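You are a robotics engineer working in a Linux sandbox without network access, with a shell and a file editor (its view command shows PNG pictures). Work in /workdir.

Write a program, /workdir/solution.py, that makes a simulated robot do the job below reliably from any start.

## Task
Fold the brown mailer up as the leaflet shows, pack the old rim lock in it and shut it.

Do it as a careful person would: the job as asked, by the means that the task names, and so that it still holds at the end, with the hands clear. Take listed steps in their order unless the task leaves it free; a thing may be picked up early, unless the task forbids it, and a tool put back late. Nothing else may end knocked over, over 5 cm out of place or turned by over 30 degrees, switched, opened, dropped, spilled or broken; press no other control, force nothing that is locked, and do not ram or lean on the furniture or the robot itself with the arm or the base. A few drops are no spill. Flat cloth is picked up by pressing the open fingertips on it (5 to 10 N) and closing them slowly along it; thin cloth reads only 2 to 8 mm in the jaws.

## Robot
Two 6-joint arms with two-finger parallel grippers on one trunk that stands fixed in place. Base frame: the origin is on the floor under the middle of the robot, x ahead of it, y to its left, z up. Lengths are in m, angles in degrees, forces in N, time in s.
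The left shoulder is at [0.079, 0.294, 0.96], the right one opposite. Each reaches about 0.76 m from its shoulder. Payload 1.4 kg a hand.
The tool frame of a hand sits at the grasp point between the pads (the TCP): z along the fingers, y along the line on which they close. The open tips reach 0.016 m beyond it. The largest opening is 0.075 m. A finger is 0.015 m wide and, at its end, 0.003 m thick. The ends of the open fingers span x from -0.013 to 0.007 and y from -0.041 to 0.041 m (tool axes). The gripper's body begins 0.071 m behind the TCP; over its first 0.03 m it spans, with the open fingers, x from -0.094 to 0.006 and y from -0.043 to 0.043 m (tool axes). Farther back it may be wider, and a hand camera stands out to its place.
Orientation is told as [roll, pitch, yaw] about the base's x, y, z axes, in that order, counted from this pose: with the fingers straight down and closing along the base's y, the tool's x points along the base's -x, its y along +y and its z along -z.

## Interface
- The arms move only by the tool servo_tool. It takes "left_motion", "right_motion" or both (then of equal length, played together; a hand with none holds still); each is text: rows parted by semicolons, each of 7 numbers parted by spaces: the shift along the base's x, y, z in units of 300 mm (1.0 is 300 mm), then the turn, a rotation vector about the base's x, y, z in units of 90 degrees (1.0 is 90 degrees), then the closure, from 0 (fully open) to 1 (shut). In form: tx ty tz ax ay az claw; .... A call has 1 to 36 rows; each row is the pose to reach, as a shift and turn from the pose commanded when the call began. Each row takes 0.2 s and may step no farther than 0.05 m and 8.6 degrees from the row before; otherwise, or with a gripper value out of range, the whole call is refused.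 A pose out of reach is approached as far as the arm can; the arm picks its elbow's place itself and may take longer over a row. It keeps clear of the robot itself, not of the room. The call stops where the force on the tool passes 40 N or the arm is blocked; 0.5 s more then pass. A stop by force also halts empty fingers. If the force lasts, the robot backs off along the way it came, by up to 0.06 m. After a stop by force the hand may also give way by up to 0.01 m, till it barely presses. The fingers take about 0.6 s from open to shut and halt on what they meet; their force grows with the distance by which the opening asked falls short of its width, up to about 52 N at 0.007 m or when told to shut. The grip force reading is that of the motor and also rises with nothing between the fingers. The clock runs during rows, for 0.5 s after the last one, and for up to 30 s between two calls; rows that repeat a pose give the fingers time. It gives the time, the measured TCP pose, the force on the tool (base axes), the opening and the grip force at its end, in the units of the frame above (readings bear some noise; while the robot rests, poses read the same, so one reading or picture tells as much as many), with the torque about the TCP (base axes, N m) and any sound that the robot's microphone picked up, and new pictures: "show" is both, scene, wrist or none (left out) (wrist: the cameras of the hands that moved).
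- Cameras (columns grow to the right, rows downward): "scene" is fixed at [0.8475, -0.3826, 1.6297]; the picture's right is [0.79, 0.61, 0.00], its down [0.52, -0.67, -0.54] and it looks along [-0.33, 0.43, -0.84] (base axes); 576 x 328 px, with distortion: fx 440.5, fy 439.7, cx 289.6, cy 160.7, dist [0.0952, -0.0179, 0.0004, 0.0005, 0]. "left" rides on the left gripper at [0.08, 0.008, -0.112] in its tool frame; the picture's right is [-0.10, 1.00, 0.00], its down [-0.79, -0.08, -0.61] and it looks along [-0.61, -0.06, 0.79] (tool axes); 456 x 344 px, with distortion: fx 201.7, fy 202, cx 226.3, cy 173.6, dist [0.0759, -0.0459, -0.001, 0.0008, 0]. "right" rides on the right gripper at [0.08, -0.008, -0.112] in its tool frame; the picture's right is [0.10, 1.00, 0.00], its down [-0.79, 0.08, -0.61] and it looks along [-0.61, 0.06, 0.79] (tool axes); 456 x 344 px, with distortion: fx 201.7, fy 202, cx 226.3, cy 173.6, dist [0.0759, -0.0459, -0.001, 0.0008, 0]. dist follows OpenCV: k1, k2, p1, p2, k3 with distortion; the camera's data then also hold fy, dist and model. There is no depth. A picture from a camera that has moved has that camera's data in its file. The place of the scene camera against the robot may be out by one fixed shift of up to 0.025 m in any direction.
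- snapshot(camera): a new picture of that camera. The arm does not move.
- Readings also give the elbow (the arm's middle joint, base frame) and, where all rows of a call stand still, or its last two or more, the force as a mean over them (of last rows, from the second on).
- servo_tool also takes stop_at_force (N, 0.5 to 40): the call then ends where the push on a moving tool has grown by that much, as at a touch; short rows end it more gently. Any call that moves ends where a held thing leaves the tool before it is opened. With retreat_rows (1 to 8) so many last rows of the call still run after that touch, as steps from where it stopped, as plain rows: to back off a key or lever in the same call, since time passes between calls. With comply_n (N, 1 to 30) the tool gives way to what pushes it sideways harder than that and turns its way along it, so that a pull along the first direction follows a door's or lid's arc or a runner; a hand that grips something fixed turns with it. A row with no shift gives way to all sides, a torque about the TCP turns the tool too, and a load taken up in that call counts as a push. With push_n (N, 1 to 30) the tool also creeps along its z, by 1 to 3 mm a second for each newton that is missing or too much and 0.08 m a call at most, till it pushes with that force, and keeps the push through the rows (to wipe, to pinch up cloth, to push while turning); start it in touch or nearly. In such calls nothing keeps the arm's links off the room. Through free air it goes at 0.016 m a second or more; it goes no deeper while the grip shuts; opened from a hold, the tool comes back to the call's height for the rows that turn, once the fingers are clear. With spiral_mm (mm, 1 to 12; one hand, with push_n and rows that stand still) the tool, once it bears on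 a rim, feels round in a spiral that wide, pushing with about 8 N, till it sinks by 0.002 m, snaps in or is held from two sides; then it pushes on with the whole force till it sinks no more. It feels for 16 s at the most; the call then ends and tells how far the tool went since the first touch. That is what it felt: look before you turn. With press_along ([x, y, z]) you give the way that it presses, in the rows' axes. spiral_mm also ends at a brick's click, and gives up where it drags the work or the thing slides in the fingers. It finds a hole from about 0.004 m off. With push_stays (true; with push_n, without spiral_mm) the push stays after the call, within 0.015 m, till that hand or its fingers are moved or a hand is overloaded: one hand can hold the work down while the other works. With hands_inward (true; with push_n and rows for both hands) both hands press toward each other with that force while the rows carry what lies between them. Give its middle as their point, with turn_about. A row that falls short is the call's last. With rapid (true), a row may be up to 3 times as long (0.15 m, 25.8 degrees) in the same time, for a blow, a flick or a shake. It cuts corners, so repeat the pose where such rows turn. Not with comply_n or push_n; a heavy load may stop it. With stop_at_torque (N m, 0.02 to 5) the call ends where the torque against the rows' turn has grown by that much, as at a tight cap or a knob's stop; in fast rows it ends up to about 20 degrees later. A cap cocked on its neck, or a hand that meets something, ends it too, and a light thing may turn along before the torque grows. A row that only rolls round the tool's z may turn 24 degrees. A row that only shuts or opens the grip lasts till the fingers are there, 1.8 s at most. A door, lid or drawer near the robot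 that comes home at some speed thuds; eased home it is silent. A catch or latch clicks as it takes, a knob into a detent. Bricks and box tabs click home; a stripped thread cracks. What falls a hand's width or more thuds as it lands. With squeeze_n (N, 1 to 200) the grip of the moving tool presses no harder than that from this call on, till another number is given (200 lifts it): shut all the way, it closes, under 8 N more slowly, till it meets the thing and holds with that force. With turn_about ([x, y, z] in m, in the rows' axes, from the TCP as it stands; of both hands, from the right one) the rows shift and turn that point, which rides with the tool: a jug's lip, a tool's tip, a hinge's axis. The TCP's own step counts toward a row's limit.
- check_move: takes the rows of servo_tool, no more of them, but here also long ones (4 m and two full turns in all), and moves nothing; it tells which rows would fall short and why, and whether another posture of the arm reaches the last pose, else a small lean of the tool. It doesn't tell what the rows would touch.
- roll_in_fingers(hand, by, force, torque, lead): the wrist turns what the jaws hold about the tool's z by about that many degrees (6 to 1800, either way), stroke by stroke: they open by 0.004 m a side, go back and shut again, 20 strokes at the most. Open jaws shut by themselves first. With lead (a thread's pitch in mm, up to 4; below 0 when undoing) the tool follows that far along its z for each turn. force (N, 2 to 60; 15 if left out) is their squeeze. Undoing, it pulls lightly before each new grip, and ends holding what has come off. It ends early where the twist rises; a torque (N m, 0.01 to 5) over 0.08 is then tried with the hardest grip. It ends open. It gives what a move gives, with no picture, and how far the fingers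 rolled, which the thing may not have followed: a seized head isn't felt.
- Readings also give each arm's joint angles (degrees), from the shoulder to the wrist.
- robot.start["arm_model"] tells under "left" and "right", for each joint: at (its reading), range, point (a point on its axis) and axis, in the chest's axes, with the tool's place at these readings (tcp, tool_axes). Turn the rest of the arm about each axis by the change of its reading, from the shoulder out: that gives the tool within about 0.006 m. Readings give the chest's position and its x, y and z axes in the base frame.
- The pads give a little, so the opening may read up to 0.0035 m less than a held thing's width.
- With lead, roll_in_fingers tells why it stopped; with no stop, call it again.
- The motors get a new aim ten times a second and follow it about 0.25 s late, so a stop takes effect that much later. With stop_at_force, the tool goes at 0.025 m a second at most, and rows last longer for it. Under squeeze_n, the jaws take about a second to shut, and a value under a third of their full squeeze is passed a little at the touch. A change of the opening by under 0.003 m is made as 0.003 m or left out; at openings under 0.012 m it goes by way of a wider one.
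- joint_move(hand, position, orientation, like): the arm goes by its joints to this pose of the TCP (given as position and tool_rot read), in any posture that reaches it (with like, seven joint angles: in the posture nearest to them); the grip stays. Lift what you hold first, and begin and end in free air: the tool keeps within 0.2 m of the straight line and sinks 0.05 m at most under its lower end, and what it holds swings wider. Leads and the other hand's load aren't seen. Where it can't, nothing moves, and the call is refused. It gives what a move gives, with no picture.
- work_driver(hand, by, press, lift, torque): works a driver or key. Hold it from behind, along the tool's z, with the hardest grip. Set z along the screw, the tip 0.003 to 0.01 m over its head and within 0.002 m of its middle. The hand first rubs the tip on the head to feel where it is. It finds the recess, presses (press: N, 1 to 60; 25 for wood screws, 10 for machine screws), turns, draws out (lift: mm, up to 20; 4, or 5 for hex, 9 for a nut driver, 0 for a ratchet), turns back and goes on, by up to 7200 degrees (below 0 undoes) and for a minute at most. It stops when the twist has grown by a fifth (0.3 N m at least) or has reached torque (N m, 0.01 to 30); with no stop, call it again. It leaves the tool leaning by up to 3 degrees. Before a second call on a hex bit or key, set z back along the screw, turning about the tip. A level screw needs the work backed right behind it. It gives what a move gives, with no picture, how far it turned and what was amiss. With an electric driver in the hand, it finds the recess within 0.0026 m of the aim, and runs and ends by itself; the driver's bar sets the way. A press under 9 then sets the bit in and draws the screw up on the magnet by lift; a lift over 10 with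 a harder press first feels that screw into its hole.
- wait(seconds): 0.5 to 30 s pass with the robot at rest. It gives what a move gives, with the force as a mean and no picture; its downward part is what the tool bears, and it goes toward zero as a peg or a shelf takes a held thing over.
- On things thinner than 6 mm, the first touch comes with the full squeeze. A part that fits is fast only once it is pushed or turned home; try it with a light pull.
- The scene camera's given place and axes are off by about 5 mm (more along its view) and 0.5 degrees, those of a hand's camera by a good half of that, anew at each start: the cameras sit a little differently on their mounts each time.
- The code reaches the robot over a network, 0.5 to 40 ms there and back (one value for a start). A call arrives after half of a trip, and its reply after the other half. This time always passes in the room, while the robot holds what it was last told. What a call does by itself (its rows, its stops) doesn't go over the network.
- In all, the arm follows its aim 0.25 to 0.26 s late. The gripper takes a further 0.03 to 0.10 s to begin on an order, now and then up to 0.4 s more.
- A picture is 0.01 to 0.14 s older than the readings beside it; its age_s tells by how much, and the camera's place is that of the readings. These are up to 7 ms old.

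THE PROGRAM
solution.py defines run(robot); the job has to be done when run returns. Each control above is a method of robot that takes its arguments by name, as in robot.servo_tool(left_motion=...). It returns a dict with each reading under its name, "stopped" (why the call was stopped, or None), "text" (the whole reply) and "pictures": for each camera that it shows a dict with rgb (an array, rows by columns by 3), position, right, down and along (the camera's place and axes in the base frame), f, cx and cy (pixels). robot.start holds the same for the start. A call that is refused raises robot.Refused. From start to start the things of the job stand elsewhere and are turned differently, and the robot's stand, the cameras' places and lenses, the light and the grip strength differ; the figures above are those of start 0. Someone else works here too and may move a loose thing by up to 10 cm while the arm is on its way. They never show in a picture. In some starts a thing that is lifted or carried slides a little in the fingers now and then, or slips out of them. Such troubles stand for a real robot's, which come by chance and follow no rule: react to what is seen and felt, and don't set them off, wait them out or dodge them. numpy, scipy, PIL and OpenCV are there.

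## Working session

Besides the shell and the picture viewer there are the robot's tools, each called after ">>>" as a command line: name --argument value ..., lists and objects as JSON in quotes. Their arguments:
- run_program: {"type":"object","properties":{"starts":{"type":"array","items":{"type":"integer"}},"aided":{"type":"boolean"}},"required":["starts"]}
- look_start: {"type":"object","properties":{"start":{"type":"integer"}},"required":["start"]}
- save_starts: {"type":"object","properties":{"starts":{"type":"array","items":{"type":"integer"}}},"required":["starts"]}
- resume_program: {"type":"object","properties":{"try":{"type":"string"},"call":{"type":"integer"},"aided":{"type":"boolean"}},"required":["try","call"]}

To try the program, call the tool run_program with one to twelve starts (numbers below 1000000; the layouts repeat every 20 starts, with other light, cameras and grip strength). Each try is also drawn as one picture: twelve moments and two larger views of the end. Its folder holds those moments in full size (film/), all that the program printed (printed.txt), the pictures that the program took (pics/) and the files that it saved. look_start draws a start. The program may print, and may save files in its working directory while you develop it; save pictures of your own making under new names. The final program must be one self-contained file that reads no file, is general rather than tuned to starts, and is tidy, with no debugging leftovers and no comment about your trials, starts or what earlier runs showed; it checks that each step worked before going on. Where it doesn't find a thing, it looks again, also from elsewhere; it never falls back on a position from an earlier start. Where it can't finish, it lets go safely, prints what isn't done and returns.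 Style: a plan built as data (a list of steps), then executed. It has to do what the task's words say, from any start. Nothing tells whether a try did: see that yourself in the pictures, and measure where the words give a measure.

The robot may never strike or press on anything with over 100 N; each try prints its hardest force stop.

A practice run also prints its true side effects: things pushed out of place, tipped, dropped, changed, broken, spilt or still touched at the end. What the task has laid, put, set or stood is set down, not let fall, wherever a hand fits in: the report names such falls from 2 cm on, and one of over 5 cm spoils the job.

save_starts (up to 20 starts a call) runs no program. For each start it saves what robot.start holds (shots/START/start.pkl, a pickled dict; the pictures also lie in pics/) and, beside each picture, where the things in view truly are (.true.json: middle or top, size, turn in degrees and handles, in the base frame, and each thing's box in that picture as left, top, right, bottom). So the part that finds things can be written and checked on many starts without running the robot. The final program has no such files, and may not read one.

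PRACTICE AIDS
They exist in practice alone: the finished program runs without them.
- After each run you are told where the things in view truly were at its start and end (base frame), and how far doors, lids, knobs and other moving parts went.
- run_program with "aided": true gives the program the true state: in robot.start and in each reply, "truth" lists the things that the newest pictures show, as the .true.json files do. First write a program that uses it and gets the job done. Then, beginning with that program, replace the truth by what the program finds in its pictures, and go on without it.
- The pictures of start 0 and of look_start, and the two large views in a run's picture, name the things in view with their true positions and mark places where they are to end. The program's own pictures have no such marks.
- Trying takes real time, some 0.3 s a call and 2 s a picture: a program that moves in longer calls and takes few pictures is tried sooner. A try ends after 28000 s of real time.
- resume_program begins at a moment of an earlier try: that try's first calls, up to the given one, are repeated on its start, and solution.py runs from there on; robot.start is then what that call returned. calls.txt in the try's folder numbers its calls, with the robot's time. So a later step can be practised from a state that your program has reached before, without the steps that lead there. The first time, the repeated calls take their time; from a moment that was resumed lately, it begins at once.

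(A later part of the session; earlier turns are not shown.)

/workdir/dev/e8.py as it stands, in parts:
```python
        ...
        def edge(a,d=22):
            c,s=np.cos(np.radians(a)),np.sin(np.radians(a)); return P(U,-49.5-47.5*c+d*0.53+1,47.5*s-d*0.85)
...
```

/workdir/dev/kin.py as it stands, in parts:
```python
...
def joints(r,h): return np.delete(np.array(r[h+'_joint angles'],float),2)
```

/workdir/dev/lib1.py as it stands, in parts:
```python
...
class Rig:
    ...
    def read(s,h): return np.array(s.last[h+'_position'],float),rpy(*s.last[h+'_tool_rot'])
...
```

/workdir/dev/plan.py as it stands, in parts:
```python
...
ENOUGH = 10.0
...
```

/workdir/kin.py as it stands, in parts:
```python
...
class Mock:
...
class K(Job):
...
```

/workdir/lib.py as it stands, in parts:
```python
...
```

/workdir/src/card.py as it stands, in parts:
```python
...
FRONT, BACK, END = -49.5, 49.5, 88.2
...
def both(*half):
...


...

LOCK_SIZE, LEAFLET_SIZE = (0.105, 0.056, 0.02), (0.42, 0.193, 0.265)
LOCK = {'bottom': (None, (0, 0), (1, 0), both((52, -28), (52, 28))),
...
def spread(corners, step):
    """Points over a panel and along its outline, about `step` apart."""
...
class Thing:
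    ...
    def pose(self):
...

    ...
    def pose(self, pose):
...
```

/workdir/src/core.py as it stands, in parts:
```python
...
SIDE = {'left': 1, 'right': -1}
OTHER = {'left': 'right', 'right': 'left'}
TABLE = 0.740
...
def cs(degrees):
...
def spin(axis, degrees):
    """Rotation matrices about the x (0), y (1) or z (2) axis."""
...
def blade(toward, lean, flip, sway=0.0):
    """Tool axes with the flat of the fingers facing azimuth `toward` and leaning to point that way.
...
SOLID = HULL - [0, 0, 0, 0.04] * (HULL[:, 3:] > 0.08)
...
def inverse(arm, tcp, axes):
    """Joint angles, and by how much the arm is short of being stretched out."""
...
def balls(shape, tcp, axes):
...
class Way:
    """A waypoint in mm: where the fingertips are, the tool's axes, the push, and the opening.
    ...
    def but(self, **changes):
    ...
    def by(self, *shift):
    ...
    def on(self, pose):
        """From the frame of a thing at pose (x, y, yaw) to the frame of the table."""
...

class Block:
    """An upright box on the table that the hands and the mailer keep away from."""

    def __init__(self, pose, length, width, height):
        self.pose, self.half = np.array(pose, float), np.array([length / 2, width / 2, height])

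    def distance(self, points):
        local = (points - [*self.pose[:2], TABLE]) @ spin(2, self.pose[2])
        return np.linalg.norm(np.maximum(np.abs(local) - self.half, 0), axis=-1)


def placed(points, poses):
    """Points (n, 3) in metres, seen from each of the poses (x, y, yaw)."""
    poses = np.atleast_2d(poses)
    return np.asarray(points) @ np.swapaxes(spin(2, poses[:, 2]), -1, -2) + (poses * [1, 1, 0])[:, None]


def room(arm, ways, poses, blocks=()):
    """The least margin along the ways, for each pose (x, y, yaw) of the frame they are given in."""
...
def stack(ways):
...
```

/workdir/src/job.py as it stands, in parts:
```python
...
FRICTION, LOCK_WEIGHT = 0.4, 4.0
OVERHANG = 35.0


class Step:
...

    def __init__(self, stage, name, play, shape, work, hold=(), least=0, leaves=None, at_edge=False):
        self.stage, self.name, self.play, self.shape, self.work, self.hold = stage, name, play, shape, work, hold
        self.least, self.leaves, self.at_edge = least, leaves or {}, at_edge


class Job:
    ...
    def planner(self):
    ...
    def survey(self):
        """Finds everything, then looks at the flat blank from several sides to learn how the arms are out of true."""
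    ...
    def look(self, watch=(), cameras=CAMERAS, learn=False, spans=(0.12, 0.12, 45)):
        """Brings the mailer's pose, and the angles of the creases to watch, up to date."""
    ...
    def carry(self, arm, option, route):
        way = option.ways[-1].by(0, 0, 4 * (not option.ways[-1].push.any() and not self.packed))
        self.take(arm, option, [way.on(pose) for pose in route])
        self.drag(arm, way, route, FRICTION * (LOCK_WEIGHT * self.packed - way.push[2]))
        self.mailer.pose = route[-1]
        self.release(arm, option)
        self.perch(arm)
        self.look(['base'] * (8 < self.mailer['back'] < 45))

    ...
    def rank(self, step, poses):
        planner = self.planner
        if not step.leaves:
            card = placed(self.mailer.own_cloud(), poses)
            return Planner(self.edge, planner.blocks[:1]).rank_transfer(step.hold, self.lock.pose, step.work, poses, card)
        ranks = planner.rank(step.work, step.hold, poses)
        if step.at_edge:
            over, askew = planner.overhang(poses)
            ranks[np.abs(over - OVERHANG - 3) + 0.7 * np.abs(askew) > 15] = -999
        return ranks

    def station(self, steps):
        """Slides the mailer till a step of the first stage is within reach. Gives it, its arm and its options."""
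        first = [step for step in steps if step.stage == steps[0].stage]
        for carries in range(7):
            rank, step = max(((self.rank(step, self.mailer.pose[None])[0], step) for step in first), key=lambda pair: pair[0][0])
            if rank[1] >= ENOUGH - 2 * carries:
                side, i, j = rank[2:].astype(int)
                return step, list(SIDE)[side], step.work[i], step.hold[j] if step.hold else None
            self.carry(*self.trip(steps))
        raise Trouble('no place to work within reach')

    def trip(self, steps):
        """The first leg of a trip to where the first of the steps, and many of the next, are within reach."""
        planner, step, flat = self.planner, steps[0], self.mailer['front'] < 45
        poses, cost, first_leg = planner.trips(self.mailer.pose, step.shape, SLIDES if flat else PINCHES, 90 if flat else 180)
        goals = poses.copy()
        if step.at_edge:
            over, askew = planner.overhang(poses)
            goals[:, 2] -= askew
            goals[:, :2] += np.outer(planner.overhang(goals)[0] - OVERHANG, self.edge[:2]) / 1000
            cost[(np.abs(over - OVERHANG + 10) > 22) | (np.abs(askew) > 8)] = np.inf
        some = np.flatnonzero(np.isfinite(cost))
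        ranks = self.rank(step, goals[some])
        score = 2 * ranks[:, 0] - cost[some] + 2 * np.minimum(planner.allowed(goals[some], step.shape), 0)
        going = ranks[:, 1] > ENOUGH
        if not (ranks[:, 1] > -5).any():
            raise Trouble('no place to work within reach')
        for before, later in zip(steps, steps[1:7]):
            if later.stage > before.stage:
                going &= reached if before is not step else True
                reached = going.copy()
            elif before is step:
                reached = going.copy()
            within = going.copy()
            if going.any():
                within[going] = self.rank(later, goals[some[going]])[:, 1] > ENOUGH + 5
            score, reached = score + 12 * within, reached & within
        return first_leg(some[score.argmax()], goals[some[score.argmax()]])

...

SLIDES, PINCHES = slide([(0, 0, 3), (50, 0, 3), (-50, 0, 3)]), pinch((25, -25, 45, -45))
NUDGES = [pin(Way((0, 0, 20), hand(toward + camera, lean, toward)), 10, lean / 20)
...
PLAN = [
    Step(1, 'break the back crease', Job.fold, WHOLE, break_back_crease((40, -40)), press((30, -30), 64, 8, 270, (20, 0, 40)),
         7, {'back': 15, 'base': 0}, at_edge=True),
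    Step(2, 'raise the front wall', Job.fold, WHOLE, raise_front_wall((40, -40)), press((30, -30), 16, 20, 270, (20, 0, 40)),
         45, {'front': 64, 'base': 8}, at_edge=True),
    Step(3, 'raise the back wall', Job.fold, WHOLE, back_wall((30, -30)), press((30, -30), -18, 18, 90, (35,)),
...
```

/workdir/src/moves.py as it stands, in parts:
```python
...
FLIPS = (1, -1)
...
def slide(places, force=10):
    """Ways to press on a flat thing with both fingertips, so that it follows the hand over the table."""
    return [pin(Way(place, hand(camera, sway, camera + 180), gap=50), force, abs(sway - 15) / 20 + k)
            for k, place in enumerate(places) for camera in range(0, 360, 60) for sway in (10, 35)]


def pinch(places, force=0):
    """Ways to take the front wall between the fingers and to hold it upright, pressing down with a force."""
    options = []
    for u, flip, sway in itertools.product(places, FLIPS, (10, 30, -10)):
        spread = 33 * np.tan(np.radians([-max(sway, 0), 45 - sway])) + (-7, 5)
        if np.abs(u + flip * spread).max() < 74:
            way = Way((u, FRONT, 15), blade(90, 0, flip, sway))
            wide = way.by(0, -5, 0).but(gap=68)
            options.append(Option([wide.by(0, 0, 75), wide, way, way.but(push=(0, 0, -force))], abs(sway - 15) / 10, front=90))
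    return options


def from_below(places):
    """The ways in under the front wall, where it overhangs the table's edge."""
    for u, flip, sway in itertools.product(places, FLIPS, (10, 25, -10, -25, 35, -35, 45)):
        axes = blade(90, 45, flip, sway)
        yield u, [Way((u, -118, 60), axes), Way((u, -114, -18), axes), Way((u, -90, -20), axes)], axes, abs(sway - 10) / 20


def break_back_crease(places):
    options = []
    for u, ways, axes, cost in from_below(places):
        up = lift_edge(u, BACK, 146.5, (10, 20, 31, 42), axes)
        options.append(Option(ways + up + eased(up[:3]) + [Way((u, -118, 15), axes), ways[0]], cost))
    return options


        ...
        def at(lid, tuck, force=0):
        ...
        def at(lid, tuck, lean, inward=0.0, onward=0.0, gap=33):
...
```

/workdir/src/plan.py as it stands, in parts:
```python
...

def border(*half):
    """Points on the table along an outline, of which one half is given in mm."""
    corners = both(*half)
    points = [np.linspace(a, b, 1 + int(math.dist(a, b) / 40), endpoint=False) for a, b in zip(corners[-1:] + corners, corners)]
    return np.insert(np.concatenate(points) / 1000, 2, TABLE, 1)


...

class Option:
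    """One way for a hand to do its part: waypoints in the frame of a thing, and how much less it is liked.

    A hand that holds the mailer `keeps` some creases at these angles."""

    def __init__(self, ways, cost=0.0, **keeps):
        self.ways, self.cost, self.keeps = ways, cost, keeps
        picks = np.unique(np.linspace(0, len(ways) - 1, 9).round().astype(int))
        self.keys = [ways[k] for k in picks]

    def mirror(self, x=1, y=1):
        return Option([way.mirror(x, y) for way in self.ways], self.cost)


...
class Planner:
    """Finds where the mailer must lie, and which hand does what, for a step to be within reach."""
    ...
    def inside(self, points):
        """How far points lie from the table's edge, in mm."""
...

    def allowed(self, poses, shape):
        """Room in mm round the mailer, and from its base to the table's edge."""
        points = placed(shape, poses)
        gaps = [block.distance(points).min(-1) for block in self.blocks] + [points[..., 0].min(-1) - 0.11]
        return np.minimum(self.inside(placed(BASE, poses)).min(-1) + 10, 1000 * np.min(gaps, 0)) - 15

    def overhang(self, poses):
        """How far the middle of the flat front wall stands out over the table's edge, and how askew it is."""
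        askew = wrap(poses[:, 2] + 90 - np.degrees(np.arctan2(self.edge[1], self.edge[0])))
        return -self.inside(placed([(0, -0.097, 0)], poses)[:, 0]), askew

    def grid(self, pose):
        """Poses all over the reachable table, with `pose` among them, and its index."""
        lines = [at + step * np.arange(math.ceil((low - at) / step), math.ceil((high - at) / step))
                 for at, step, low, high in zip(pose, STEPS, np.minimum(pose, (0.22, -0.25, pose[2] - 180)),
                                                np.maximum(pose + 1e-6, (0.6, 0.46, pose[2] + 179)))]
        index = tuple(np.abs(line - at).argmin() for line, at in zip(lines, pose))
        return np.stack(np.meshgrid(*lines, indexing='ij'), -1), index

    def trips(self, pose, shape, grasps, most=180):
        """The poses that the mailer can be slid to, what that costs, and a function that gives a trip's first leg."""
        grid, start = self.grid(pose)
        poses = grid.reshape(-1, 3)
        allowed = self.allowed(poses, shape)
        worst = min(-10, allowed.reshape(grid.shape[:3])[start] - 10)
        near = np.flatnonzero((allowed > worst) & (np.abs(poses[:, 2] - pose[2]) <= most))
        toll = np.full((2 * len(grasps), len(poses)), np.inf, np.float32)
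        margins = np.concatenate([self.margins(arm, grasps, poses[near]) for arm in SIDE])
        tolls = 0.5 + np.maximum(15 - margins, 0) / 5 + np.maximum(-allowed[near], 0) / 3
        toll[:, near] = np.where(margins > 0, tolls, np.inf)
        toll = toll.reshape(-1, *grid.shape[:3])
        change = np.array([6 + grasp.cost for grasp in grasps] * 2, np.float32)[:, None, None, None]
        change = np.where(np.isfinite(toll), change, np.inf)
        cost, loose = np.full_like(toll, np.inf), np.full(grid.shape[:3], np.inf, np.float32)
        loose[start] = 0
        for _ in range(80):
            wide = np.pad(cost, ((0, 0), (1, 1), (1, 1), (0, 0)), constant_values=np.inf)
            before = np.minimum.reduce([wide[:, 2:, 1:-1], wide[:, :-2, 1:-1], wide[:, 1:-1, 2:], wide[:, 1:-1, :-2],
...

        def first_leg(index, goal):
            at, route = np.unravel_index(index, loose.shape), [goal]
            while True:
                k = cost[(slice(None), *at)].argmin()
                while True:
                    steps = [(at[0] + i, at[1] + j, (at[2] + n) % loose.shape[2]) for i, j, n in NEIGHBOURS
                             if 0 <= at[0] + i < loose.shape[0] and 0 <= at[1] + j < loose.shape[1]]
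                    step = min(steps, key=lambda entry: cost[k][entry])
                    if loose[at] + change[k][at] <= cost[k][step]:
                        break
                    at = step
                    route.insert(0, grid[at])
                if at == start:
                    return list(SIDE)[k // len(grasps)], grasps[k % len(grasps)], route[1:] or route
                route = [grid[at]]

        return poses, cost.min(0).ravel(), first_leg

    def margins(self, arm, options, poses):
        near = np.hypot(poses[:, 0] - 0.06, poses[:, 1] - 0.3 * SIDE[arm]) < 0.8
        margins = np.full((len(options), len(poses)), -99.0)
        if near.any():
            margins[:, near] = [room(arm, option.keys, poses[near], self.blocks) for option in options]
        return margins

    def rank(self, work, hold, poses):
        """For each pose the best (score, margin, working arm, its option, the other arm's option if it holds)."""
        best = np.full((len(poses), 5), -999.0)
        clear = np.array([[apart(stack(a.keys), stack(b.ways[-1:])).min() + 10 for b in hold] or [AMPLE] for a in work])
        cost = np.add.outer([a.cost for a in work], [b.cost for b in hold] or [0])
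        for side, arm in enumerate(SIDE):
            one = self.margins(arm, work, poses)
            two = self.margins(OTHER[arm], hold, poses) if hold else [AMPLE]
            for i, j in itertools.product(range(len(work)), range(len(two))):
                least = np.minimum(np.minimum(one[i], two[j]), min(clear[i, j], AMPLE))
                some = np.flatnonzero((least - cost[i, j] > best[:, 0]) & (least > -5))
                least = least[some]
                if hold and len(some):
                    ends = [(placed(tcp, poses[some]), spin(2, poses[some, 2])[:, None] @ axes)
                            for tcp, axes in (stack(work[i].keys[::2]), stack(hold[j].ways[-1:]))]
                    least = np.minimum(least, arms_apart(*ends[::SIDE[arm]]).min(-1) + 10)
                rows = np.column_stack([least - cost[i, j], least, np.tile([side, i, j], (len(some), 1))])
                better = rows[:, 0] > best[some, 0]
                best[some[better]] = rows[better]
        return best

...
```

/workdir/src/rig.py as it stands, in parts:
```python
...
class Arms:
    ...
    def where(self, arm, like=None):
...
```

```bash
cd /workdir && python - <<'E'
s=open('/workdir/src/job.py').read()
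s=s.replace("self.look(['base'] * (8 < self.mailer['back'] < 45))","self.look(['base'] if 8 < self.mailer['back'] < 45 else [])")
s=s.replace("        going = ranks[:, 1] > ENOUGH\n","        going = reached = ranks[:, 1] > ENOUGH\n")
a=s.index("            if later.stage > before.stage:"); b=s.index("            within = going.copy()")
s=s[:a]+"            going = reached if later.stage > before.stage else going\n"+s[b:]
open('/workdir/src/job.py','w').write(s)
E
export OMP_NUM_THREADS=1; (python kin.py 0 1 2 3 4 5 6 7 8 9 > /tmp/k0.txt 2>&1 &); timeout 560 python kin.py 10 11 12 13 14 15 16 17 18 19 > /tmp/k1.txt 2>&1; sleep 15; cat /tmp/k0.txt /tmp/k1.txt
```

```text
0 [l1 42 -1 -45] 1r25 2r25 [l11 42 11 -135] [l5 47 11 180] 3r25 4r25 4r17 [l13 40 21 -90] 4l25 4l25 5l18 5r18 !m-7 !m-4 fetch140 [l4 35 19 -105] 6l25 7r23 7l14 8r25 9r25 | t568 cpu24 calls246 looks49
roll the left side wall over: no place to work within reach
1 [l4 34 23 -0] 1r25 2r25 [l12 39 28 120] [l6 34 28 180] 3r25 [l8 41 28 105] 4r25 4r25 [l17 41 28 -90] 4r25 4r25 LETGO | t331 cpu10 calls137 looks31
break the back crease: no place to work within reach
2 LETGO | t6 cpu2 calls2 looks0
3 [l7 34 -8 -46] 1r22 2r25 [r14 34 4 179] 3r25 [r17 44 -13 -91] 4r25 4l25 4l25 4r15 5l18 5r18 [l9 39 -1 -91] 6r17 7l21 7r15 8l17 9l25 | t548 cpu27 calls229 looks47
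4 [r24 43 -18 -46] 1r25 2r25 [r4 48 -18 -16] 3l25 4l25 4l23 [r11 48 7 -31] [l8 43 15 -76] 4r25 4r25 5r18 [l11 40 -8 -91] !c-17 5l18 [l8 38 10 -91] 6r25 7r25 [l8 40 10 14] 7r25 8r25 9l25 !m-13 | t605 cpu41 calls263 looks53
5 [r22 44 -17 -46] 1r25 2r25 [r4 49 -17 -16] 3l20 4l25 4l25 [r13 49 8 -31] !c-18 !c-19 !c-17 [l6 44 10 -76] 4r25 4r25 5r18 [l5 39 5 -91] 5l8 6r25 7r23 [l5 36 -2 -106] 7l25 8r21 9r25 | t575 cpu31 calls252 looks51
6 [l4 40 2 -46] 1r25 2r25 [r12 50 -1 29] 3l25 4l14 [r11 42 4 -61] 4r25 [l2 42 4 -91] 4r25 4l13 5r18 5l17 6r19 7r25 [l9 42 9 14] 7r25 8r25 9l25 !m-53 | t562 cpu19 calls242 looks49
pack the lock: no place to work within reach
7 [r18 43 -17 -45] 1r20 2r25 [r6 51 -19 -15] 3l25 4l25 4l25 [r10 51 -12 -90] 4r25 4r25 5l18 5r18 LETGO | t381 cpu18 calls161 looks33
raise the back wall: no place to work within reach
8 [r3 30 28 -40] [l5 32 23 -0] 1r25 2r25 LETGO | t96 cpu6 calls44 looks10
9 [l9 35 18 -0] 1r25 2r25 [l15 37 28 120] [l7 35 23 180] 3r25 [l15 40 21 -90] 4r25 4r25 4l23 4l17 5r18 [l17 30 26 75] [l1 30 26 75] [l1 30 26 75] 5r3 !m-33 !m-19 !m-10 !m-29 !m-11 [l3 35 26 90] 6l25 7r21 [l11 35 23 -120] 7r25 8r24 9r25 | t633 cpu19 calls276 looks57
10 [r17 42 -18 -47] 1r25 2r25 [r6 47 -16 -2] 3l25 4l25 [r9 52 -13 -92] 4l23 4r23 4r14 5r18 5l14 [r14 47 -11 103] 7r25 7l17 [r5 37 -11 118] 8l25 9l25 | t542 cpu27 calls232 looks47
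11 [r3 40 -8 -45] 1r25 2r25 [r14 40 7 -165] 3r25 [r9 43 -0 -90] 4l25 4r25 4l19 4r18 5r18 5l18 fetch110 6r16 7l14 7r9 [l1 43 -0 -105] 8r25 9r25 | t581 cpu21 calls245 looks47
12 [r19 38 -13 -46] 1r25 2r25 [r8 48 -11 -1] 3l22 4l22 4l21 [r14 38 -11 -61] 4r25 !c-11 4r25 !c-11 5r18 [l3 38 -8 -91] 5l16 [l10 33 12 -91] 6r25 7r14 [r9 30 -1 -136] 7l25 8r25 9r21 | t593 cpu38 calls255 looks51
break the back crease: no place to work within reach
13 LETGO | t8 cpu3 calls2 looks0
14 [l10 37 3 -45] 1r22 2r22 [l15 45 18 15] 3l25 4r18 [l16 42 3 -90] !c-29 4l25 4r25 4r21 5l18 5r18 [r11 32 18 -105] 6l25 7r21 7l16 8r25 9r25 | t539 cpu29 calls227 looks47
15 [r6 33 18 0] 1r25 2r25 [l13 38 28 105] [l10 33 20 -180] 3r25 [l5 33 23 120] 4r25 4r25 [l15 40 23 -90] 4r25 4r25 5r15 [l18 30 25 75] [l1 30 25 75] [l1 30 25 75] [l1 30 25 75] [l1 30 25 75] 5r-1 !m-18 !c-10 !c-10 !c-10 !c-11 !c-11 !m-20 !m-15 !m-31 !m-14 6l12 [l5 38 23 90] 7r25 7l17 [l5 38 23 165] 8l25 9l25 | t673 cpu22 calls303 looks63
16 [l7 35 4 -46] [l8 42 -4 -46] 1r25 2r25 [r7 50 -4 14] 3l25 4l20 [r19 40 14 14] !c-22 [l16 42 4 -91] 4r25 4r21 4l14 5r18 5l18 [l8 37 16 -106] 6r25 7r15 [l10 37 14 119] 7r25 8l16 9l25 | t605 cpu30 calls259 looks53
17 [l11 40 -1 -47] 1r25 2r25 [r11 45 2 -167] 3r25 [r11 50 -1 -77] 4r25 4r25 4l24 4l25 5r18 5l18 [r15 35 17 -107] 7l25 7r23 8r25 9r25 | t534 cpu22 calls218 looks45
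18 [l6 33 -7 -45] !c-14 1r13 2r13 [r13 33 3 180] 3r25 [l3 33 3 135] 4r25 4r25 [r12 38 3 -75] 4r25 4r25 5r18 !m-10 [l6 41 -7 -90] 5l18 [l8 38 6 -60] 6r25 7r25 [l8 43 8 15] 7r25 8r25 9l25 | t600 cpu23 calls258 looks53
19 [l7 36 -11 -46] 1r25 2r25 [r13 48 -6 14] 3l25 4l21 [r19 46 -13 -91] 4l25 4r25 4r25 5l18 5r18 [r8 41 2 -91] 6r25 7r25 [r12 36 2 119] 7r25 8l25 9l25 | t573 cpu24 calls239 looks49
```

```bash
cd /workdir && python - <<'E'
s=open('/workdir/src/core.py').read()
s=s.replace('''        return np.linalg.norm(np.maximum(np.abs(local) - self.half, 0), axis=-1)''','''        beyond = np.abs(local) - self.half
        return np.linalg.norm(np.maximum(beyond, 0), axis=-1) + np.minimum(beyond.max(-1), 0)''')
open('/workdir/src/core.py','w').write(s)
s=open('/workdir/src/plan.py').read()
a=s.index("def border("); b=s.index("class Option")
s=s[:a]+'''def footprint(*half):
    """Points on the table within an outline, of which one half is given in mm."""
    return spread(both(*half), 50) / 1000 + (0, 0, TABLE)


BASE = footprint((88, -49), (88, 49))
WHOLE = footprint((110, -97), (193, -45), (193, 45), (131, 80), (116, 173), (73, 236))
WALLED = footprint((131, -65), (193, -45), (193, 45), (131, 80))
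TRAY = footprint((92, -55), (105, 90))


'''+s[b:]
a=s.index("    def allowed("); b=s.index("    def overhang(")
s=s[:a]+'''    def toll(self, poses, shape):
        """How much it is disliked that the mailer lies near other things, under the robot or over the table's edge."""
        points, over = placed(shape, poses), -self.inside(placed(BASE, poses)).min(-1)
        gaps = [1000 * block.distance(points).min(-1) for block in self.blocks] + [1000 * points[..., 0].min(-1) - 100]
        toll = np.maximum(15 - np.array(gaps), 0).sum(0) / 2 + np.maximum(over + 5, 0) / 10
        return toll + np.maximum(over - 30, 0) + np.maximum(45 - self.inside(points.mean(1)), 0)

'''+s[b:]
s=s.replace('''        allowed = self.allowed(poses, shape)
        worst = min(-10, allowed.reshape(grid.shape[:3])[start] - 10)
        near = np.flatnonzero((allowed > worst) & (np.abs(poses[:, 2] - pose[2]) <= most))
''','''        tolls = self.toll(poses, shape)
        near = np.flatnonzero((tolls < 10 + tolls.reshape(grid.shape[:3])[start]) & (np.abs(poses[:, 2] - pose[2]) <= most))
''')
s=s.replace('''        tolls = 0.5 + np.maximum(15 - margins, 0) / 5 + np.maximum(-allowed[near], 0) / 3
        toll[:, near] = np.where(margins > 0, tolls, np.inf)''','''        toll[:, near] = np.where(margins > 0, 0.5 + np.maximum(15 - margins, 0) / 5 + tolls[near] / 2, np.inf)''')
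s=s.replace("self.margins(arm, grasps, poses[near]) for","self.holds(arm, grasps, poses[near]) for")
s=s.replace("two = self.margins(OTHER[arm], hold, poses) if hold","two = self.holds(OTHER[arm], hold, poses) if hold")
s=s.replace('''    def rank(self, work''','''    def holds(self, arm, options, poses):
        """Like `margins`, but the fingers must also be over the table."""
        over = self.inside(placed([option.ways[-1].point for option in options], poses)).T
        return np.minimum(self.margins(arm, options, poses), over + 5 - [[option.ways[-1].gap / 2] for option in options])

    def rank(self, work''')
open('/workdir/src/plan.py','w').write(s)
s=open('/workdir/src/job.py').read()
s=s.replace("+ 2 * np.minimum(planner.allowed(goals[some], step.shape), 0)","- 3 * planner.toll(goals[some], step.shape)")
open('/workdir/src/job.py','w').write(s)
E
cat > k2.py <<'E'
from kin import *
def best(i,ks,lock=True):
    J=K(Mock(i)); J.i=i; J.survey(); J.packed=not lock; P=J.planner
    for k in ks:
        st=PLAN[k]; poses=P.grid(np.array([.3,.1,0.]))[0].reshape(-1,3)
        if st.at_edge:
            o,a=P.overhang(poses); poses=poses[(abs(o-25)<22)&(abs(a)<8)]; poses[:,2]-=P.overhang(poses)[1]; poses[:,:2]+=np.outer(P.overhang(poses)[0]-35,P.edge[:2])/1000
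        t=P.toll(poses,st.shape); poses=poses[t<8]; t=t[t<8]; r=P.rank(st.work,st.hold,poses); j=(r[:,1]-t/3).argmax()
        w=[P.margins(h,st.work,poses).max(0) for h in SIDE]; h=[P.holds(h,st.hold,poses).max(0) for h in SIDE]
        sep=[np.minimum(w[a],h[1-a]) for a in (0,1)]
        print(i,st.name,'n>8:',(r[:,1]>8).sum(),'best',r[j].round(),poses[j].round(3),'toll %.1f'%t[j],'| sep',[(s.max().round(),poses[s.argmax()].round(2).tolist()) for s in sep])
if __name__=='__main__':
    best(1,[2,7,8]); best(8,[2,7,8]); best(9,[7,8]); best(15,[7,8]); best(2,[0,1,2,7,8]); best(13,[0,1,2,7,8])
E
python k2.py | sed 's/np.float64//g'
```

```text
1 raise the back wall n>8: 92 best [25. 25.  1. 15.  9.] [   0.325    0.275 -180.   ] toll 0.0 | sep [((-23.0), [0.38, 0.25, 30.0]), ((70.0), [0.35, 0.28, -180.0])]
1 roll the left side wall over n>8: 0 best [-2.  2.  1.  4.  8.] [ 0.3   0.25 75.  ] toll 2.3 | sep [((-23.0), [0.4, 0.25, -75.0]), ((11.0), [0.5, 0.22, 0.0])]
1 roll the right side wall over n>8: 15 best [14. 18.  1.  5.  6.] [  0.425   0.25  -90.   ] toll 1.3 | sep [((7.0), [0.35, 0.22, -90.0]), ((79.0), [0.4, 0.25, -60.0])]
8 raise the back wall n>8: 50 best [23. 25.  1.  4. 11.] [   0.325    0.275 -135.   ] toll 0.0 | sep [((9.0), [0.35, 0.22, 30.0]), ((68.0), [0.35, 0.28, -180.0])]
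8 roll the left side wall over n>8: 0 best [-2.  2.  1.  4.  8.] [ 0.3   0.25 75.  ] toll 2.0 | sep [((-1.0), [0.4, 0.25, -75.0]), ((11.0), [0.5, 0.22, 0.0])]
8 roll the right side wall over n>8: 11 best [14. 18.  1.  5.  6.] [  0.4    0.25 -90.  ] toll 1.0 | sep [((7.0), [0.35, 0.22, -90.0]), ((79.0), [0.4, 0.25, -60.0])]
9 roll the left side wall over n>8: 0 best [0. 4. 0. 4. 8.] [   0.375    0.2   -120.   ] toll 2.4 | sep [((4.0), [0.45, 0.18, -90.0]), ((14.0), [0.52, 0.18, 0.0])]
9 roll the right side wall over n>8: 34 best [14. 18.  1.  5.  6.] [  0.4    0.25 -90.  ] toll 0.0 | sep [((31.0), [0.4, 0.18, -90.0]), ((90.0), [0.45, 0.2, -75.0])]
15 roll the left side wall over n>8: 0 best [-2.  2.  1.  4.  8.] [ 0.3   0.25 75.  ] toll 0.0 | sep [((0.0), [0.45, 0.2, -75.0]), ((14.0), [0.38, 0.2, 60.0])]
15 roll the right side wall over n>8: 30 best [14. 18.  1.  5.  6.] [  0.4    0.25 -90.  ] toll 0.0 | sep [((31.0), [0.4, 0.18, -90.0]), ((90.0), [0.45, 0.2, -75.0])]
2 break the back crease n>8: 6 best [25. 25.  1.  0.  3.] [ 0.325  0.183 -0.368] toll 0.0 | sep [((-70.0), [0.3, 0.18, -0.37]), ((66.0), [0.33, 0.18, -0.37])]
2 raise the front wall n>8: 6 best [25. 25.  1.  0.  3.] [ 0.325  0.183 -0.368] toll 0.0 | sep [((-1.0), [0.35, 0.18, -0.37]), ((68.0), [0.35, 0.18, -0.37])]
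2 raise the back wall n>8: 13 best [24. 25.  1. 17.  9.] [  0.325   0.225 165.   ] toll 1.3 | sep [((-11.0), [0.3, 0.15, 0.0]), ((52.0), [0.32, 0.22, 165.0])]
2 roll the left side wall over n>8: 0 best [-2.  2.  1.  4.  8.] [ 0.3   0.25 75.  ] toll 0.0 | sep [((-10.0), [0.38, 0.2, -75.0]), ((9.0), [0.35, 0.22, 60.0])]
2 roll the right side wall over n>8: 8 best [12. 16.  1.  5.  6.] [  0.375   0.275 -90.   ] toll 0.0 | sep [((25.0), [0.38, 0.2, -90.0]), ((89.0), [0.42, 0.22, -60.0])]
13 break the back crease n>8: 0 best [-999. -999. -999. -999. -999.] [  0.381   0.    -89.191] toll 0.0 | sep [((-39.0), [0.38, 0.02, -89.19]), ((-39.0), [0.38, -0.0, -89.19])]
13 raise the front wall n>8: 0 best [-999. -999. -999. -999. -999.] [  0.381   0.    -89.191] toll 0.0 | sep [((-15.0), [0.38, 0.05, -89.19]), ((-15.0), [0.38, -0.0, -89.19])]
13 raise the back wall n>8: 777 best [24. 25.  0.  2.  6.] [ 0.425 -0.05  30.   ] toll 0.0 | sep [((107.0), [0.5, 0.1, 15.0]), ((97.0), [0.45, 0.28, -165.0])]
13 roll the left side wall over n>8: 228 best [16. 18.  0.  2.  8.] [ 4.25e-01 -2.50e-02 -1.05e+02] toll 0.0 | sep [((103.0), [0.48, 0.05, -105.0]), ((66.0), [0.57, 0.1, -30.0])]
13 roll the right side wall over n>8: 224 best [14. 18.  1.  5.  6.] [  0.4    0.25 -90.  ] toll 0.0 | sep [((40.0), [0.55, -0.02, -150.0]), ((84.0), [0.45, 0.2, -75.0])]
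```

```bash
cd /workdir && cat > k3.py <<'E'
from kin import *
st=PLAN[7]
def detail(h,o,p):
    W=[a.on(p) for a in o.ways]; m=[room(h,[a],(0,0,0))[0] for a in W]; k=int(np.argmin(m)); return k,round(m[k]),W[k].joints(h).round(),round(1000*inverse(h,W[k].tcp,W[k].axes)[1])
P=Planner(np.array([0,1,.17]),[])
for yaw in (-150,-135,-120,-105,-90,-75,-60,-30,0,30,60,75,90,105,120):
    poses=np.array([(x,y,yaw) for x in np.arange(.25,.56,.025) for y in (.225,.25,.275,.3)]); poses=poses[P.toll(poses,WALLED)<8]
    out=[]
    for h in SIDE:
        w=P.margins(h,st.work,poses); hh=P.holds(OTHER[h],st.hold,poses).max(0); j=np.minimum(w.max(0),hh+40).argmax()
        out.append('%s %s w%.0f h%.0f %s'%(h[0],poses[j,:2].round(3),w[:,j].max(),hh[j],detail(h,st.work[w[:,j].argmax()],poses[j])))
    print(yaw,' | '.join(out).replace('array',''))
E
python k3.py
```

```text
-150 l [0.3   0.225] w-33 h-60 (0, -33, ([-20.,  73.,  32.,  97.,  46., -78.]), 6) | r [0.3   0.225] w-786 h13 (0, -786, ([ 55.,  85.,  14., 116.,  96., 111.]), -390)
-135 l [0.325 0.25 ] w-3 h-28 (13, -3, ([-14.,  19., 141.,  -3.,  56., -52.]), 286) | r [0.275 0.25 ] w-845 h-19 (0, -845, ([ 62.,  85.,  14., 115., 101., 105.]), -419)
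-120 l [0.4  0.25] w21 h12 (13, 21, ([-12.,  25., 133., -10.,  65., -34.]), 255) | r [0.25 0.25] w-843 h-51 (0, -843, ([ 69.,  85.,  14., 114., 105.,  98.]), -418)
-105 l [0.425 0.25 ] w43 h8 (12, 43, ([ -8.,  27., 126.,  -1.,  79., -20.]), 227) | r [0.25 0.25] w-820 h-45 (0, -820, ([ 79.,  86.,  14., 113., 128.,  94.]), -407)
-90 l [0.425 0.225] w56 h16 (12, 55, ([ -2.,  27., 121.,  11.,  89.,  -2.]), 211) | r [0.25  0.225] w-700 h-47 (0, -700, ([ 84.,  85.,  14., 106., 133.,  83.]), -347)
-75 l [0.4  0.25] w17 h6 (1, 3, ([-46.,  34., 121.,  22.,  55., -25.]), 211) | r [0.3  0.25] w-644 h-16 (0, -644, ([ 86.,  85.,  14.,  94., 137.,  65.]), -319)
-60 l [0.4  0.25] w-27 h-43 (1, -47, ([-52.,  23., 143.,   4.,  56., -14.]), 295) | r [0.375 0.25 ] w-490 h36 (0, -490, ([ 85.,  84.,  14.,  77., 138.,  41.]), -242)
-30 l [0.3 0.3] w-101 h-129 (5, -101, ([-80., -15., 174.,  14.,  42.,  -9.]), 425) | r [0.425 0.225] w-67 h5 (0, -67, ([ 86.,  83.,  14.,  52., 129.,   4.]), -31)
0 l [0.475 0.225] w-92 h-127 (0, -92, ([ 52., -18., 160.,  36., 125., 147.]), 364) | r [0.5   0.225] w11 h10 (1, 9, ([ 72.,  51., 100., -19.,  99., -34.]), 140)
30 l [0.3   0.275] w-153 h-34 (7, -172, ([  55.,   -5.,  150.,   56.,  120., -174.]), 322) | r [0.45  0.225] w12 h46 (13, 12, ([ 49.,  75.,  35.,  55.,  53., -66.]), 9)
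60 l [0.25 0.25] w-167 h20 (12, -168, ([  39.,   14.,  142.,   43.,   87., -171.]), 292) | r [0.325 0.25 ] w8 h61 (1, -12, ([ 56.,  29., 136., -13.,  58., -94.]), 266)
75 l [0.25 0.25] w-132 h-9 (12, -133, ([  36.,   17.,  138.,   44.,   83., -160.]), 273) | r [0.3  0.25] w2 h38 (0, 2, ([  50.,   13.,  132.,   16.,   59., -115.]), 251)
90 l [0.25  0.225] w-85 h-1 (12, -87, ([  37.,   22.,  130.,   44.,   78., -144.]), 245) | r [0.25  0.275] w-58 h7 (0, -58, ([  48.,   22.,  118.,   32.,   55., -135.]), 198)
105 l [0.25 0.25] w-66 h-85 (12, -68, ([  29.,   21.,  131.,   43.,   76., -138.]), 247) | r [0.25 0.3 ] w-128 h4 (0, -128, ([  43.,   43.,   84.,   59.,   55., -159.]), 93)
120 l [0.25 0.25] w-101 h-127 (0, -101, ([  39.,   81.,   14.,  120.,   81., -108.]), -10) | r [0.325 0.25 ] w-176 h76 (6, -176, ([  45.,   80.,   14.,  101.,   57., -174.]), -35)
```

```bash
cd /workdir && python - <<'E'
s=open('/workdir/src/core.py').read()
a=s.index("class Block:"); b=s.index("def placed(")
s=s[:a]+'''class Block:
    """A box on the table that the hands and the mailer keep away from. Its front may rise at a slope."""

    def __init__(self, pose, length, width, height, slope=90):
        self.pose, self.half, self.slope = np.array(pose, float), np.array([length / 2, width / 2, height]), cs(slope)

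    def distance(self, points):
        local = (points - [*self.pose[:2], TABLE]) @ spin(2, self.pose[2])
        beyond, (c, s) = np.abs(local) - self.half, self.slope
        beyond[..., 1] = np.maximum(beyond[..., 1], local[..., 2] * c - (local[..., 1] + self.half[1]) * s)
        return np.linalg.norm(np.maximum(beyond, 0), axis=-1) + np.minimum(beyond.max(-1), 0)


'''+s[b:]
open('/workdir/src/core.py','w').write(s)
s=open('/workdir/src/card.py').read()
s=s.replace("(0.42, 0.193, 0.265)","(0.43, 0.2, 0.27, 65)")
open('/workdir/src/card.py','w').write(s)
s=open('/workdir/src/moves.py').read()
a=s.index("def from_below("); b=s.index("def break_back_crease")
s=s[:a]+'''def from_below(places):
    """The ways in under the front wall, where it overhangs the table's edge."""
    for u, lean, flip, sway in itertools.product(places, (45, 32), FLIPS, (10, 25, -10, -25, 40)):
        axes, cost = blade(90, lean, flip, sway), abs(sway - 10) / 20 + (45 - lean) / 2
        yield u, [Way((u, -114, 50), axes), Way((u, -112, -18), axes), Way((u, -90, -20), axes)], axes, cost


'''+s[b:]
s=s.replace("[Way((u, -118, 15), axes), ways[0]]","[Way((u, -114, 15), axes), ways[0]]")
a=s.index("    for u, flip, sway in itertools.product(places, FLIPS, (10, 30, -10)):\n        spread"); b=s.index("def from_below(")
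s=s[:a]+'''    for u, flip, (sway, z) in itertools.product(places, FLIPS, ((10, 15), (30, 15), (-10, 15), (-20, 28), (42, 28))):
        breadth = (48 - z) * np.tan(np.radians([-max(sway, 0), 45 - sway])) + (-7, 5)
        if np.abs(u + flip * breadth).max() < 74:
            way = Way((u, FRONT, z), blade(90, 0, flip, sway))
            wide, cost = way.by(0, -5, 0).but(gap=68), abs(sway - 15) / 10 + (z - 15) / 3
            options.append(Option([wide.by(0, 0, 90 - z), wide, way, way.but(push=(0, 0, -force))], cost, front=90))
    return options


'''+s[b:]
open('/workdir/src/moves.py','w').write(s)
E
python k2.py | sed 's/np.float64//g' | grep -v "right side\|back wall"
```

```text
1 roll the left side wall over n>8: 22 best [16. 25.  0.  3.  8.] [  0.45   0.25 -90.  ] toll 1.3 | sep [((35.0), [0.45, 0.22, -90.0]), ((11.0), [0.5, 0.22, 0.0])]
8 roll the left side wall over n>8: 18 best [15. 25.  0.  4.  8.] [  0.4     0.275 -90.   ] toll 0.0 | sep [((38.0), [0.4, 0.25, -90.0]), ((11.0), [0.5, 0.22, 0.0])]
9 roll the left side wall over n>8: 46 best [15. 25.  0.  4.  8.] [   0.375    0.225 -105.   ] toll 0.0 | sep [((62.0), [0.45, 0.2, -90.0]), ((14.0), [0.52, 0.18, 0.0])]
15 roll the left side wall over n>8: 30 best [15. 25.  0.  4.  8.] [  0.4     0.225 -90.   ] toll 0.0 | sep [((41.0), [0.42, 0.2, -90.0]), ((14.0), [0.38, 0.2, 60.0])]
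2 break the back crease n>8: 6 best [25. 25.  1.  0.  3.] [ 0.325  0.183 -0.368] toll 0.0 | sep [((-70.0), [0.3, 0.18, -0.37]), ((66.0), [0.33, 0.18, -0.37])]
2 raise the front wall n>8: 6 best [25. 25.  1.  0.  3.] [ 0.325  0.183 -0.368] toll 0.0 | sep [((-1.0), [0.35, 0.18, -0.37]), ((68.0), [0.35, 0.18, -0.37])]
2 roll the left side wall over n>8: 12 best [15. 25.  0.  4.  8.] [  0.4     0.225 -90.   ] toll 6.3 | sep [((28.0), [0.4, 0.22, -90.0]), ((9.0), [0.35, 0.22, 60.0])]
13 break the back crease n>8: 0 best [-999. -999. -999. -999. -999.] [  0.381   0.    -89.191] toll 0.0 | sep [((-16.0), [0.38, -0.0, -89.19]), ((-19.0), [0.38, -0.0, -89.19])]
13 raise the front wall n>8: 0 best [-5.  5.  0. 33.  1.] [  0.381  -0.    -89.191] toll 0.0 | sep [((6.0), [0.38, -0.0, -89.19]), ((2.0), [0.38, -0.0, -89.19])]
13 roll the left side wall over n>8: 290 best [16. 25.  0.  3.  8.] [  0.4    -0.225 -90.   ] toll 0.0 | sep [((114.0), [0.5, 0.1, -105.0]), ((81.0), [0.57, 0.08, -15.0])]
```

```bash
cd /workdir && cat > k3.py <<'E'
from kin import *
def detail(h,o,p):
    W=[a.on(p) for a in o.ways]; m=[room(h,[a],(0,0,0))[0] for a in W]; k=int(np.argmin(m)); return np.round(m).astype(int).clip(-99,99),W[k].joints(h).round()
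P=Planner(np.array([1,0,.32]),[])
for st in PLAN[:2]:
  for yaw,x in ((-90,.381),(-70,.385),(-55,.39),(-110,.385)):
    poses=np.array([(x,y,yaw) for y in np.arange(-.2,.4,.025)])
    for h in SIDE:
        w=P.margins(h,st.work,poses); hh=P.holds(OTHER[h],st.hold,poses).max(0); j=np.minimum(w.max(0),hh).argmax(); o=st.work[w[:,j].argmax()]
        if h=='left': print(yaw,'%s %s w%.0f h%.0f u%d c%.1f %s'%(h[0],poses[j,:2].round(3),w[:,j].max(),hh[j],o.ways[0].at[0],o.cost,str(detail(h,o,poses[j])).replace('array','').replace('\n','')))
E
python k3.py
```

```text
-90 l [0.381 0.05 ] w-18 h130 u40 c8.2 (([  8, -18,   4,  14,  32,  58,  59,  48,  24,   9,  -9,   8]), ([ 72.,  64.,  80.,  55., 126.,  -5.]))
-70 l [0.385 0.025] w7 h65 u40 c7.5 (([38,  7, 28, 38, 55, 50, 42, 53, 45, 32, 13, 38]), ([ 69.,  71.,  57.,  63., 122.,   5.]))
-55 l [ 0.39 -0.  ] w14 h28 u40 c6.5 (([27, 16, 34, 40, 49, 68, 89, 58, 42, 37, 14, 27]), ([ 68.,  65.,  59.,  53., 123.,   9.]))
-110 l [ 0.385 -0.2  ] w31 h105 u-40 c8.0 (([38, 32, 52, 61, 65, 75, 89, 70, 62, 57, 31, 38]), ([ 61.,  38., 126., -33.,  77., -55.]))
-90 l [0.381 0.05 ] w4 h82 u40 c8.2 (([  8, -18,   4,  10,  19,  30,  47,  59,  68,  74,  53,  40,  27,        19,  23]), ([ 72.,  64.,  80.,  55., 126.,  -5.]))
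-70 l [0.385 0.125] w31 h47 u40 c8.2 (([38, 16, 37, 48, 54, 53, 50, 54, 59, 64, 51, 51, 53, 47, 31]), ([ 63.,  67.,  72.,  65., 122.,   7.]))
-55 l [0.39  0.025] w27 h70 u40 c6.5 (([27, 16, 34, 42, 47, 55, 67, 75, 82, 86, 66, 55, 45, 34, 48]), ([ 67.,  63.,  72.,  42., 123.,   8.]))
-110 l [ 0.385 -0.2  ] w38 h95 u-40 c8.0 (([38, 32, 52, 63, 65, 69, 74, 81, 89, 94, 80, 71, 64, 51, 52]), ([ 61.,  45., 125., -39.,  77., -56.]))
```

```bash
cd /workdir && python - <<'E'
s=open('/workdir/src/plan.py').read()
a=s.index("    def overhang("); b=s.index("    def grid(")
s=s[:a]+s[b:]
s=s.replace('''        self.keys = [ways[k] for k in picks]
''','''        self.keys, self.below = [ways[k] for k in picks], [way for way in ways if way.at[2] < 0]
''')
s=s.replace('''            margins[:, near] = [room(arm, option.keys, poses[near], self.blocks) for option in options]
        return margins
''','''            margins[:, near] = [np.minimum(room(arm, option.keys + option.below, poses[near], self.blocks),
                                           self.off_edge(option.below, poses[near])) for option in options]
        return margins

    def off_edge(self, ways, poses):
        """Room in mm between the table's edge and fingers that reach below the table top."""
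        if not ways:
            return np.inf
        at = placed(balls(SOLID[:2], *stack(ways)).reshape(-1, 3), poses)
        out = -self.inside(at)
        return (np.hypot(np.maximum(out, 0), 1000 * np.maximum(at[..., 2] - TABLE, 0)) - np.tile((15, 20), len(ways))).min(-1)
''')
s=s.replace("        def first_leg(index, goal):\n            at, route = np.unravel_index(index, loose.shape), [goal]\n            while True:\n                k = cost[(slice(None), *at)].argmin()","        def first_leg(goal):\n            at = np.unravel_index(goal, loose.shape)\n            while True:\n                k, route = cost[(slice(None), *at)].argmin(), [grid[at]]")
s=s.replace("route[1:] or route\n                route = [grid[at]]\n","route[1:]\n")
s=s.replace("        return poses, cost.min(0).ravel(), first_leg","        return poses, np.where(loose > 0, loose, np.inf).ravel(), first_leg")
open('/workdir/src/plan.py','w').write(s)
s=open('/workdir/src/job.py').read()
s=s.replace("OVERHANG = 35.0\n","").replace(", at_edge=False","").replace(", at_edge=True","").replace("self.least, self.leaves, self.at_edge = least, leaves or {}, at_edge","self.least, self.leaves = least, leaves or {}")
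a=s.index("        ranks = planner.rank(step.work, step.hold, poses)"); b=s.index("    def station(")
s=s[:a]+"        return planner.rank(step.work, step.hold, poses)\n\n"+s[b:]
a=s.index("        goals = poses.copy()"); b=s.index("        some = np.flatnonzero(np.isfinite(cost))")
s=s[:a]+s[b:]
s=s.replace("goals[some]","poses[some]").replace("goals[some[going]]","poses[some[going]]").replace("first_leg(some[score.argmax()], goals[some[score.argmax()]])","first_leg(some[score.argmax()])")
open('/workdir/src/job.py','w').write(s)
E
cat > kall.sh <<'E'
export OMP_NUM_THREADS=1 OPENBLAS_NUM_THREADS=1; python kin.py 0 1 2 3 4 5 6 7 8 9 > /tmp/k0.txt 2>&1 & python kin.py 10 11 12 13 14 15 16 17 18 19 > /tmp/k1.txt 2>&1; wait; cat /tmp/k0.txt /tmp/k1.txt | sed 's/calls.*//'
E
bash kall.sh
```

```text
0 [r5 44 -5 -23] 1r25 2r25 3l25 [r7 52 -5 -83] 4l25 4r25 4l25 4r25 5l25 5r25 fetch140 [l4 47 -5 -53] [l1 47 -5 -38] [l1 47 -5 -53] [l1 47 -5 -38] [l1 47 -5 -53] [l1 47 -5 -38] 6l-3 !m-15 !m-3 !m-3 [l12 39 8 -98] 7l25 7r21 8r25 9r25 | t631 cpu56 
1 [l5 34 22 6] 1r25 2r25 3l25 [l11 41 27 -84] 4r25 4r25 4l25 4l25 5r25 !m-3 5l23 [l16 34 29 96] 6l25 7r15 [l13 31 37 -129] 7r25 8l14 9l25 | t539 cpu19 
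break the back crease: no place to work within reach
2 LETGO | t6 cpu2 
fold the left back ear in: no place to work within reach
3 [r10 37 -13 -46] 1r25 2r25 3l22 LETGO | t125 cpu10 
4 [l14 34 -11 -40] 1r23 2r23 3l18 [r8 42 -11 -85] 4r25 4r25 4l25 4l20 5r25 5l18 [l12 37 11 -100] 6r25 7l25 7r17 8r25 9r25 | t532 cpu40 
5 [l8 31 -5 -9] 1r22 2r22 3l25 [r13 33 2 126] 4r25 4r16 [r16 41 10 -84] 4r25 4r25 5r18 5l13 6r25 7r25 [l2 38 10 -99] 7l25 8r25 9r25 | t547 cpu40 
fold the left back ear in: no place to work within reach
6 [l6 39 -1 -35] 1r25 2r25 3l25 LETGO | t126 cpu9 
7 [l11 34 -9 -39] !c-24 1r18 2r17 3l19 4r8 !c-18 [r8 42 -14 -84] 4r25 4l24 4l20 5r25 5l21 [l15 31 9 -114] 6r25 7l25 [l4 31 6 -69] 7r25 8l17 9l25 | t553 cpu34 
fold the left back ear in: no place to work within reach
8 [r1 27 28 -25] [l8 35 20 5] 1r25 2r25 3l25 LETGO | t144 cpu18 
9 [l10 35 17 1] 1r25 2r25 3l25 [l10 37 24 -89] 4l25 4r16 4l14 4r18 5l14 5r18 !m-19 [r5 35 19 -119] 6l25 7r21 7l22 8r25 9r25 | t522 cpu15 
10 [l10 31 -9 -31] !c-28 1r22 2r22 3l20 [r14 41 -14 -91] 4l25 4l25 4r22 4r14 5l25 5r25 [l10 34 -2 -121] 6r25 7l25 [l4 34 -2 -61] 7r25 8l25 9l25 | t550 cpu45 
11 [r5 41 -10 -34] 1r25 2r25 3l25 [r6 46 -7 -79] 4r25 4r25 4l25 4l20 5r25 5l18 fetch140 [l15 36 15 -109] 6l25 7l25 7r17 8r25 9r25 | t539 cpu28 
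12 [r12 29 -7 -26] 1r19 2r18 3l18 [l11 34 0 -116] 4l25 4l25 [l7 36 -7 -71] 4r25 4r25 5r25 [l5 39 -2 -101] 5l18 [l7 29 3 -116] 6r25 7l18 [r5 31 3 -56] 7r25 8l25 9l25 | t589 cpu56 
13 [l8 40 15 -59] [l1 40 18 -59] [l1 40 15 -59] 1r4 [l1 40 18 -59] [l1 40 15 -59] [l1 40 18 -59] 2r3 [l10 47 20 31] 3l25 4r18 4r15 [l11 40 20 -89] 4r25 4r25 5l25 5r25 6r25 7r25 [l5 40 10 -104] 7l25 8r25 9r25 | t610 cpu76 
14 [l11 38 0 -39] 1r23 2r23 3l25 [l7 45 3 -84] 4r25 4r25 4l25 4l14 5r25 5l25 [r13 35 20 -114] 6l25 7r25 7l25 8r25 9r25 | t519 cpu23 
15 [r9 33 17 1] 1r22 2r22 3l25 [l11 40 22 -89] 4r25 4l25 4r25 4l25 5r25 5l25 [l15 35 25 91] 6l25 7r23 7l17 [l5 35 25 166] 8l25 9l25 | t550 cpu23 
fold the left back ear in: no place to work within reach
16 [l9 34 0 -33] 1r25 2r25 3l25 LETGO | t132 cpu8 
17 [l6 29 8 -30] 1r16 2r16 3l23 [l14 39 23 -90] 4l25 4l25 4r22 4r22 5l25 5r25 !m-10 6r25 7r23 [l5 36 16 -105] 7l25 8r25 9r25 | t512 cpu33 
18 [l7 32 -5 -13] 1r18 2r17 3l25 [l14 42 -13 -88] 4r25 4l25 4l25 4r21 5r25 5l18 [l11 40 10 -73] 6r25 7r25 [l7 32 7 -118] 7l25 8r25 9r16 | t530 cpu28 
19 [r8 36 -13 -44] 1r25 2r24 3l23 [r8 44 -13 -89] 4r25 4l25 4l25 4r22 5r25 5l25 [l15 36 15 -104] 6r25 7r23 7l20 8r25 9r25 | t513 cpu24 
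```

```bash
cd /workdir && python - <<'E'
s=open('/workdir/src/plan.py').read()
a=s.index("    def holds("); b=s.index("    def rank(")
s=s[:a]+'''    def holds(self, arm, options, poses):
        """Like `margins`, but fingers that press down must also be over the table."""
        ends = [option.ways[-1] for option in options]
        over = self.inside(placed([way.point for way in ends], poses)).T
        return np.minimum(self.margins(arm, options, poses), over - [[way.gap / 2 if way.push[2] else -99] for way in ends])

'''+s[b:]
open('/workdir/src/plan.py','w').write(s)
E
cat > k3.py <<'E'
from kin import *
J=K(Mock(2)); J.i=2; J.survey(); P=J.planner; p=J.mailer.pose
print(p,P.toll(p[None],WHOLE),[P.holds(h,SLIDES,p[None]).max() for h in SIDE],J.leaflet.pose)
poses,cost,leg=P.trips(p,WHOLE,SLIDES,90); ok=np.isfinite(cost); print(ok.sum(),poses[ok].min(0),poses[ok].max(0))
J=K(Mock(13)); J.i=13; J.survey(); P=J.planner; p=J.mailer.pose
poses=np.array([(x,y,a) for x in np.arange(.34,.42,.01) for y in np.arange(-.1,.3,.025) for a in range(-150,-25,15)]); t=P.toll(poses,WHOLE)
r=np.minimum(J.rank(PLAN[0],poses)[:,1],J.rank(PLAN[1],poses)[:,1])
for j in np.argsort(-r+t/2)[:8]: print(poses[j].round(3),r[j].round(),t[j].round(1))
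E
python k3.py
```

```text
[  0.259   0.288 -19.   ] [30.70843693] [np.float64(-4.424018448096632), np.float64(-4.796367212319014)] [ 0.26712697  0.64229036 -6.53957177]Traceback (most recent call last):
  File "/workdir/k3.py", line 4, in <module>
    poses,cost,leg=P.trips(p,WHOLE,SLIDES,90); ok=np.isfinite(cost); print(ok.sum(),poses[ok].min(0),poses[ok].max(0))
                                                                                    ~~~~~~~~~~~~~^^^
    return umr_minimum(a, axis, None, out, keepdims, initial, where)
ValueError: zero-size array to reduction operation minimum which has no identity
```

```bash
cd /workdir && sed -i 's/slide(\[(0, 0, 3), (50, 0, 3), (-50, 0, 3)\])/slide([(0, 0, 3), (60, 0, 3), (-60, 0, 3)])/' src/job.py && sed -i 's/for camera in range(0, 360, 60) for sway in (10, 35)\]/for camera in range(0, 360, 60) for sway in (10, 35, -15)]/' src/moves.py && python k3.py
```

```text
[  0.259   0.288 -19.   ] [30.70843693] [np.float64(67.873694367266), np.float64(-4.84808873527664)] [ 0.26712697  0.64229036 -6.53957177]
1613 [   0.234    0.138 -109.   ] [ 0.584  0.438 71.   ]
[  0.37   0.15 -45.  ] 20.0 17.7
[  0.37    0.175 -45.   ] 20.0 17.3
[  0.37   0.2  -45.  ] 19.0 16.9
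[  0.37    0.225 -45.   ] 19.0 16.5
[  0.37   0.25 -45.  ] 18.0 16.1
[  0.37    0.275 -45.   ] 18.0 15.7
[  0.38    0.175 -45.   ] 11.0 6.3
[  0.38   0.2  -45.  ] 10.0 5.9
```

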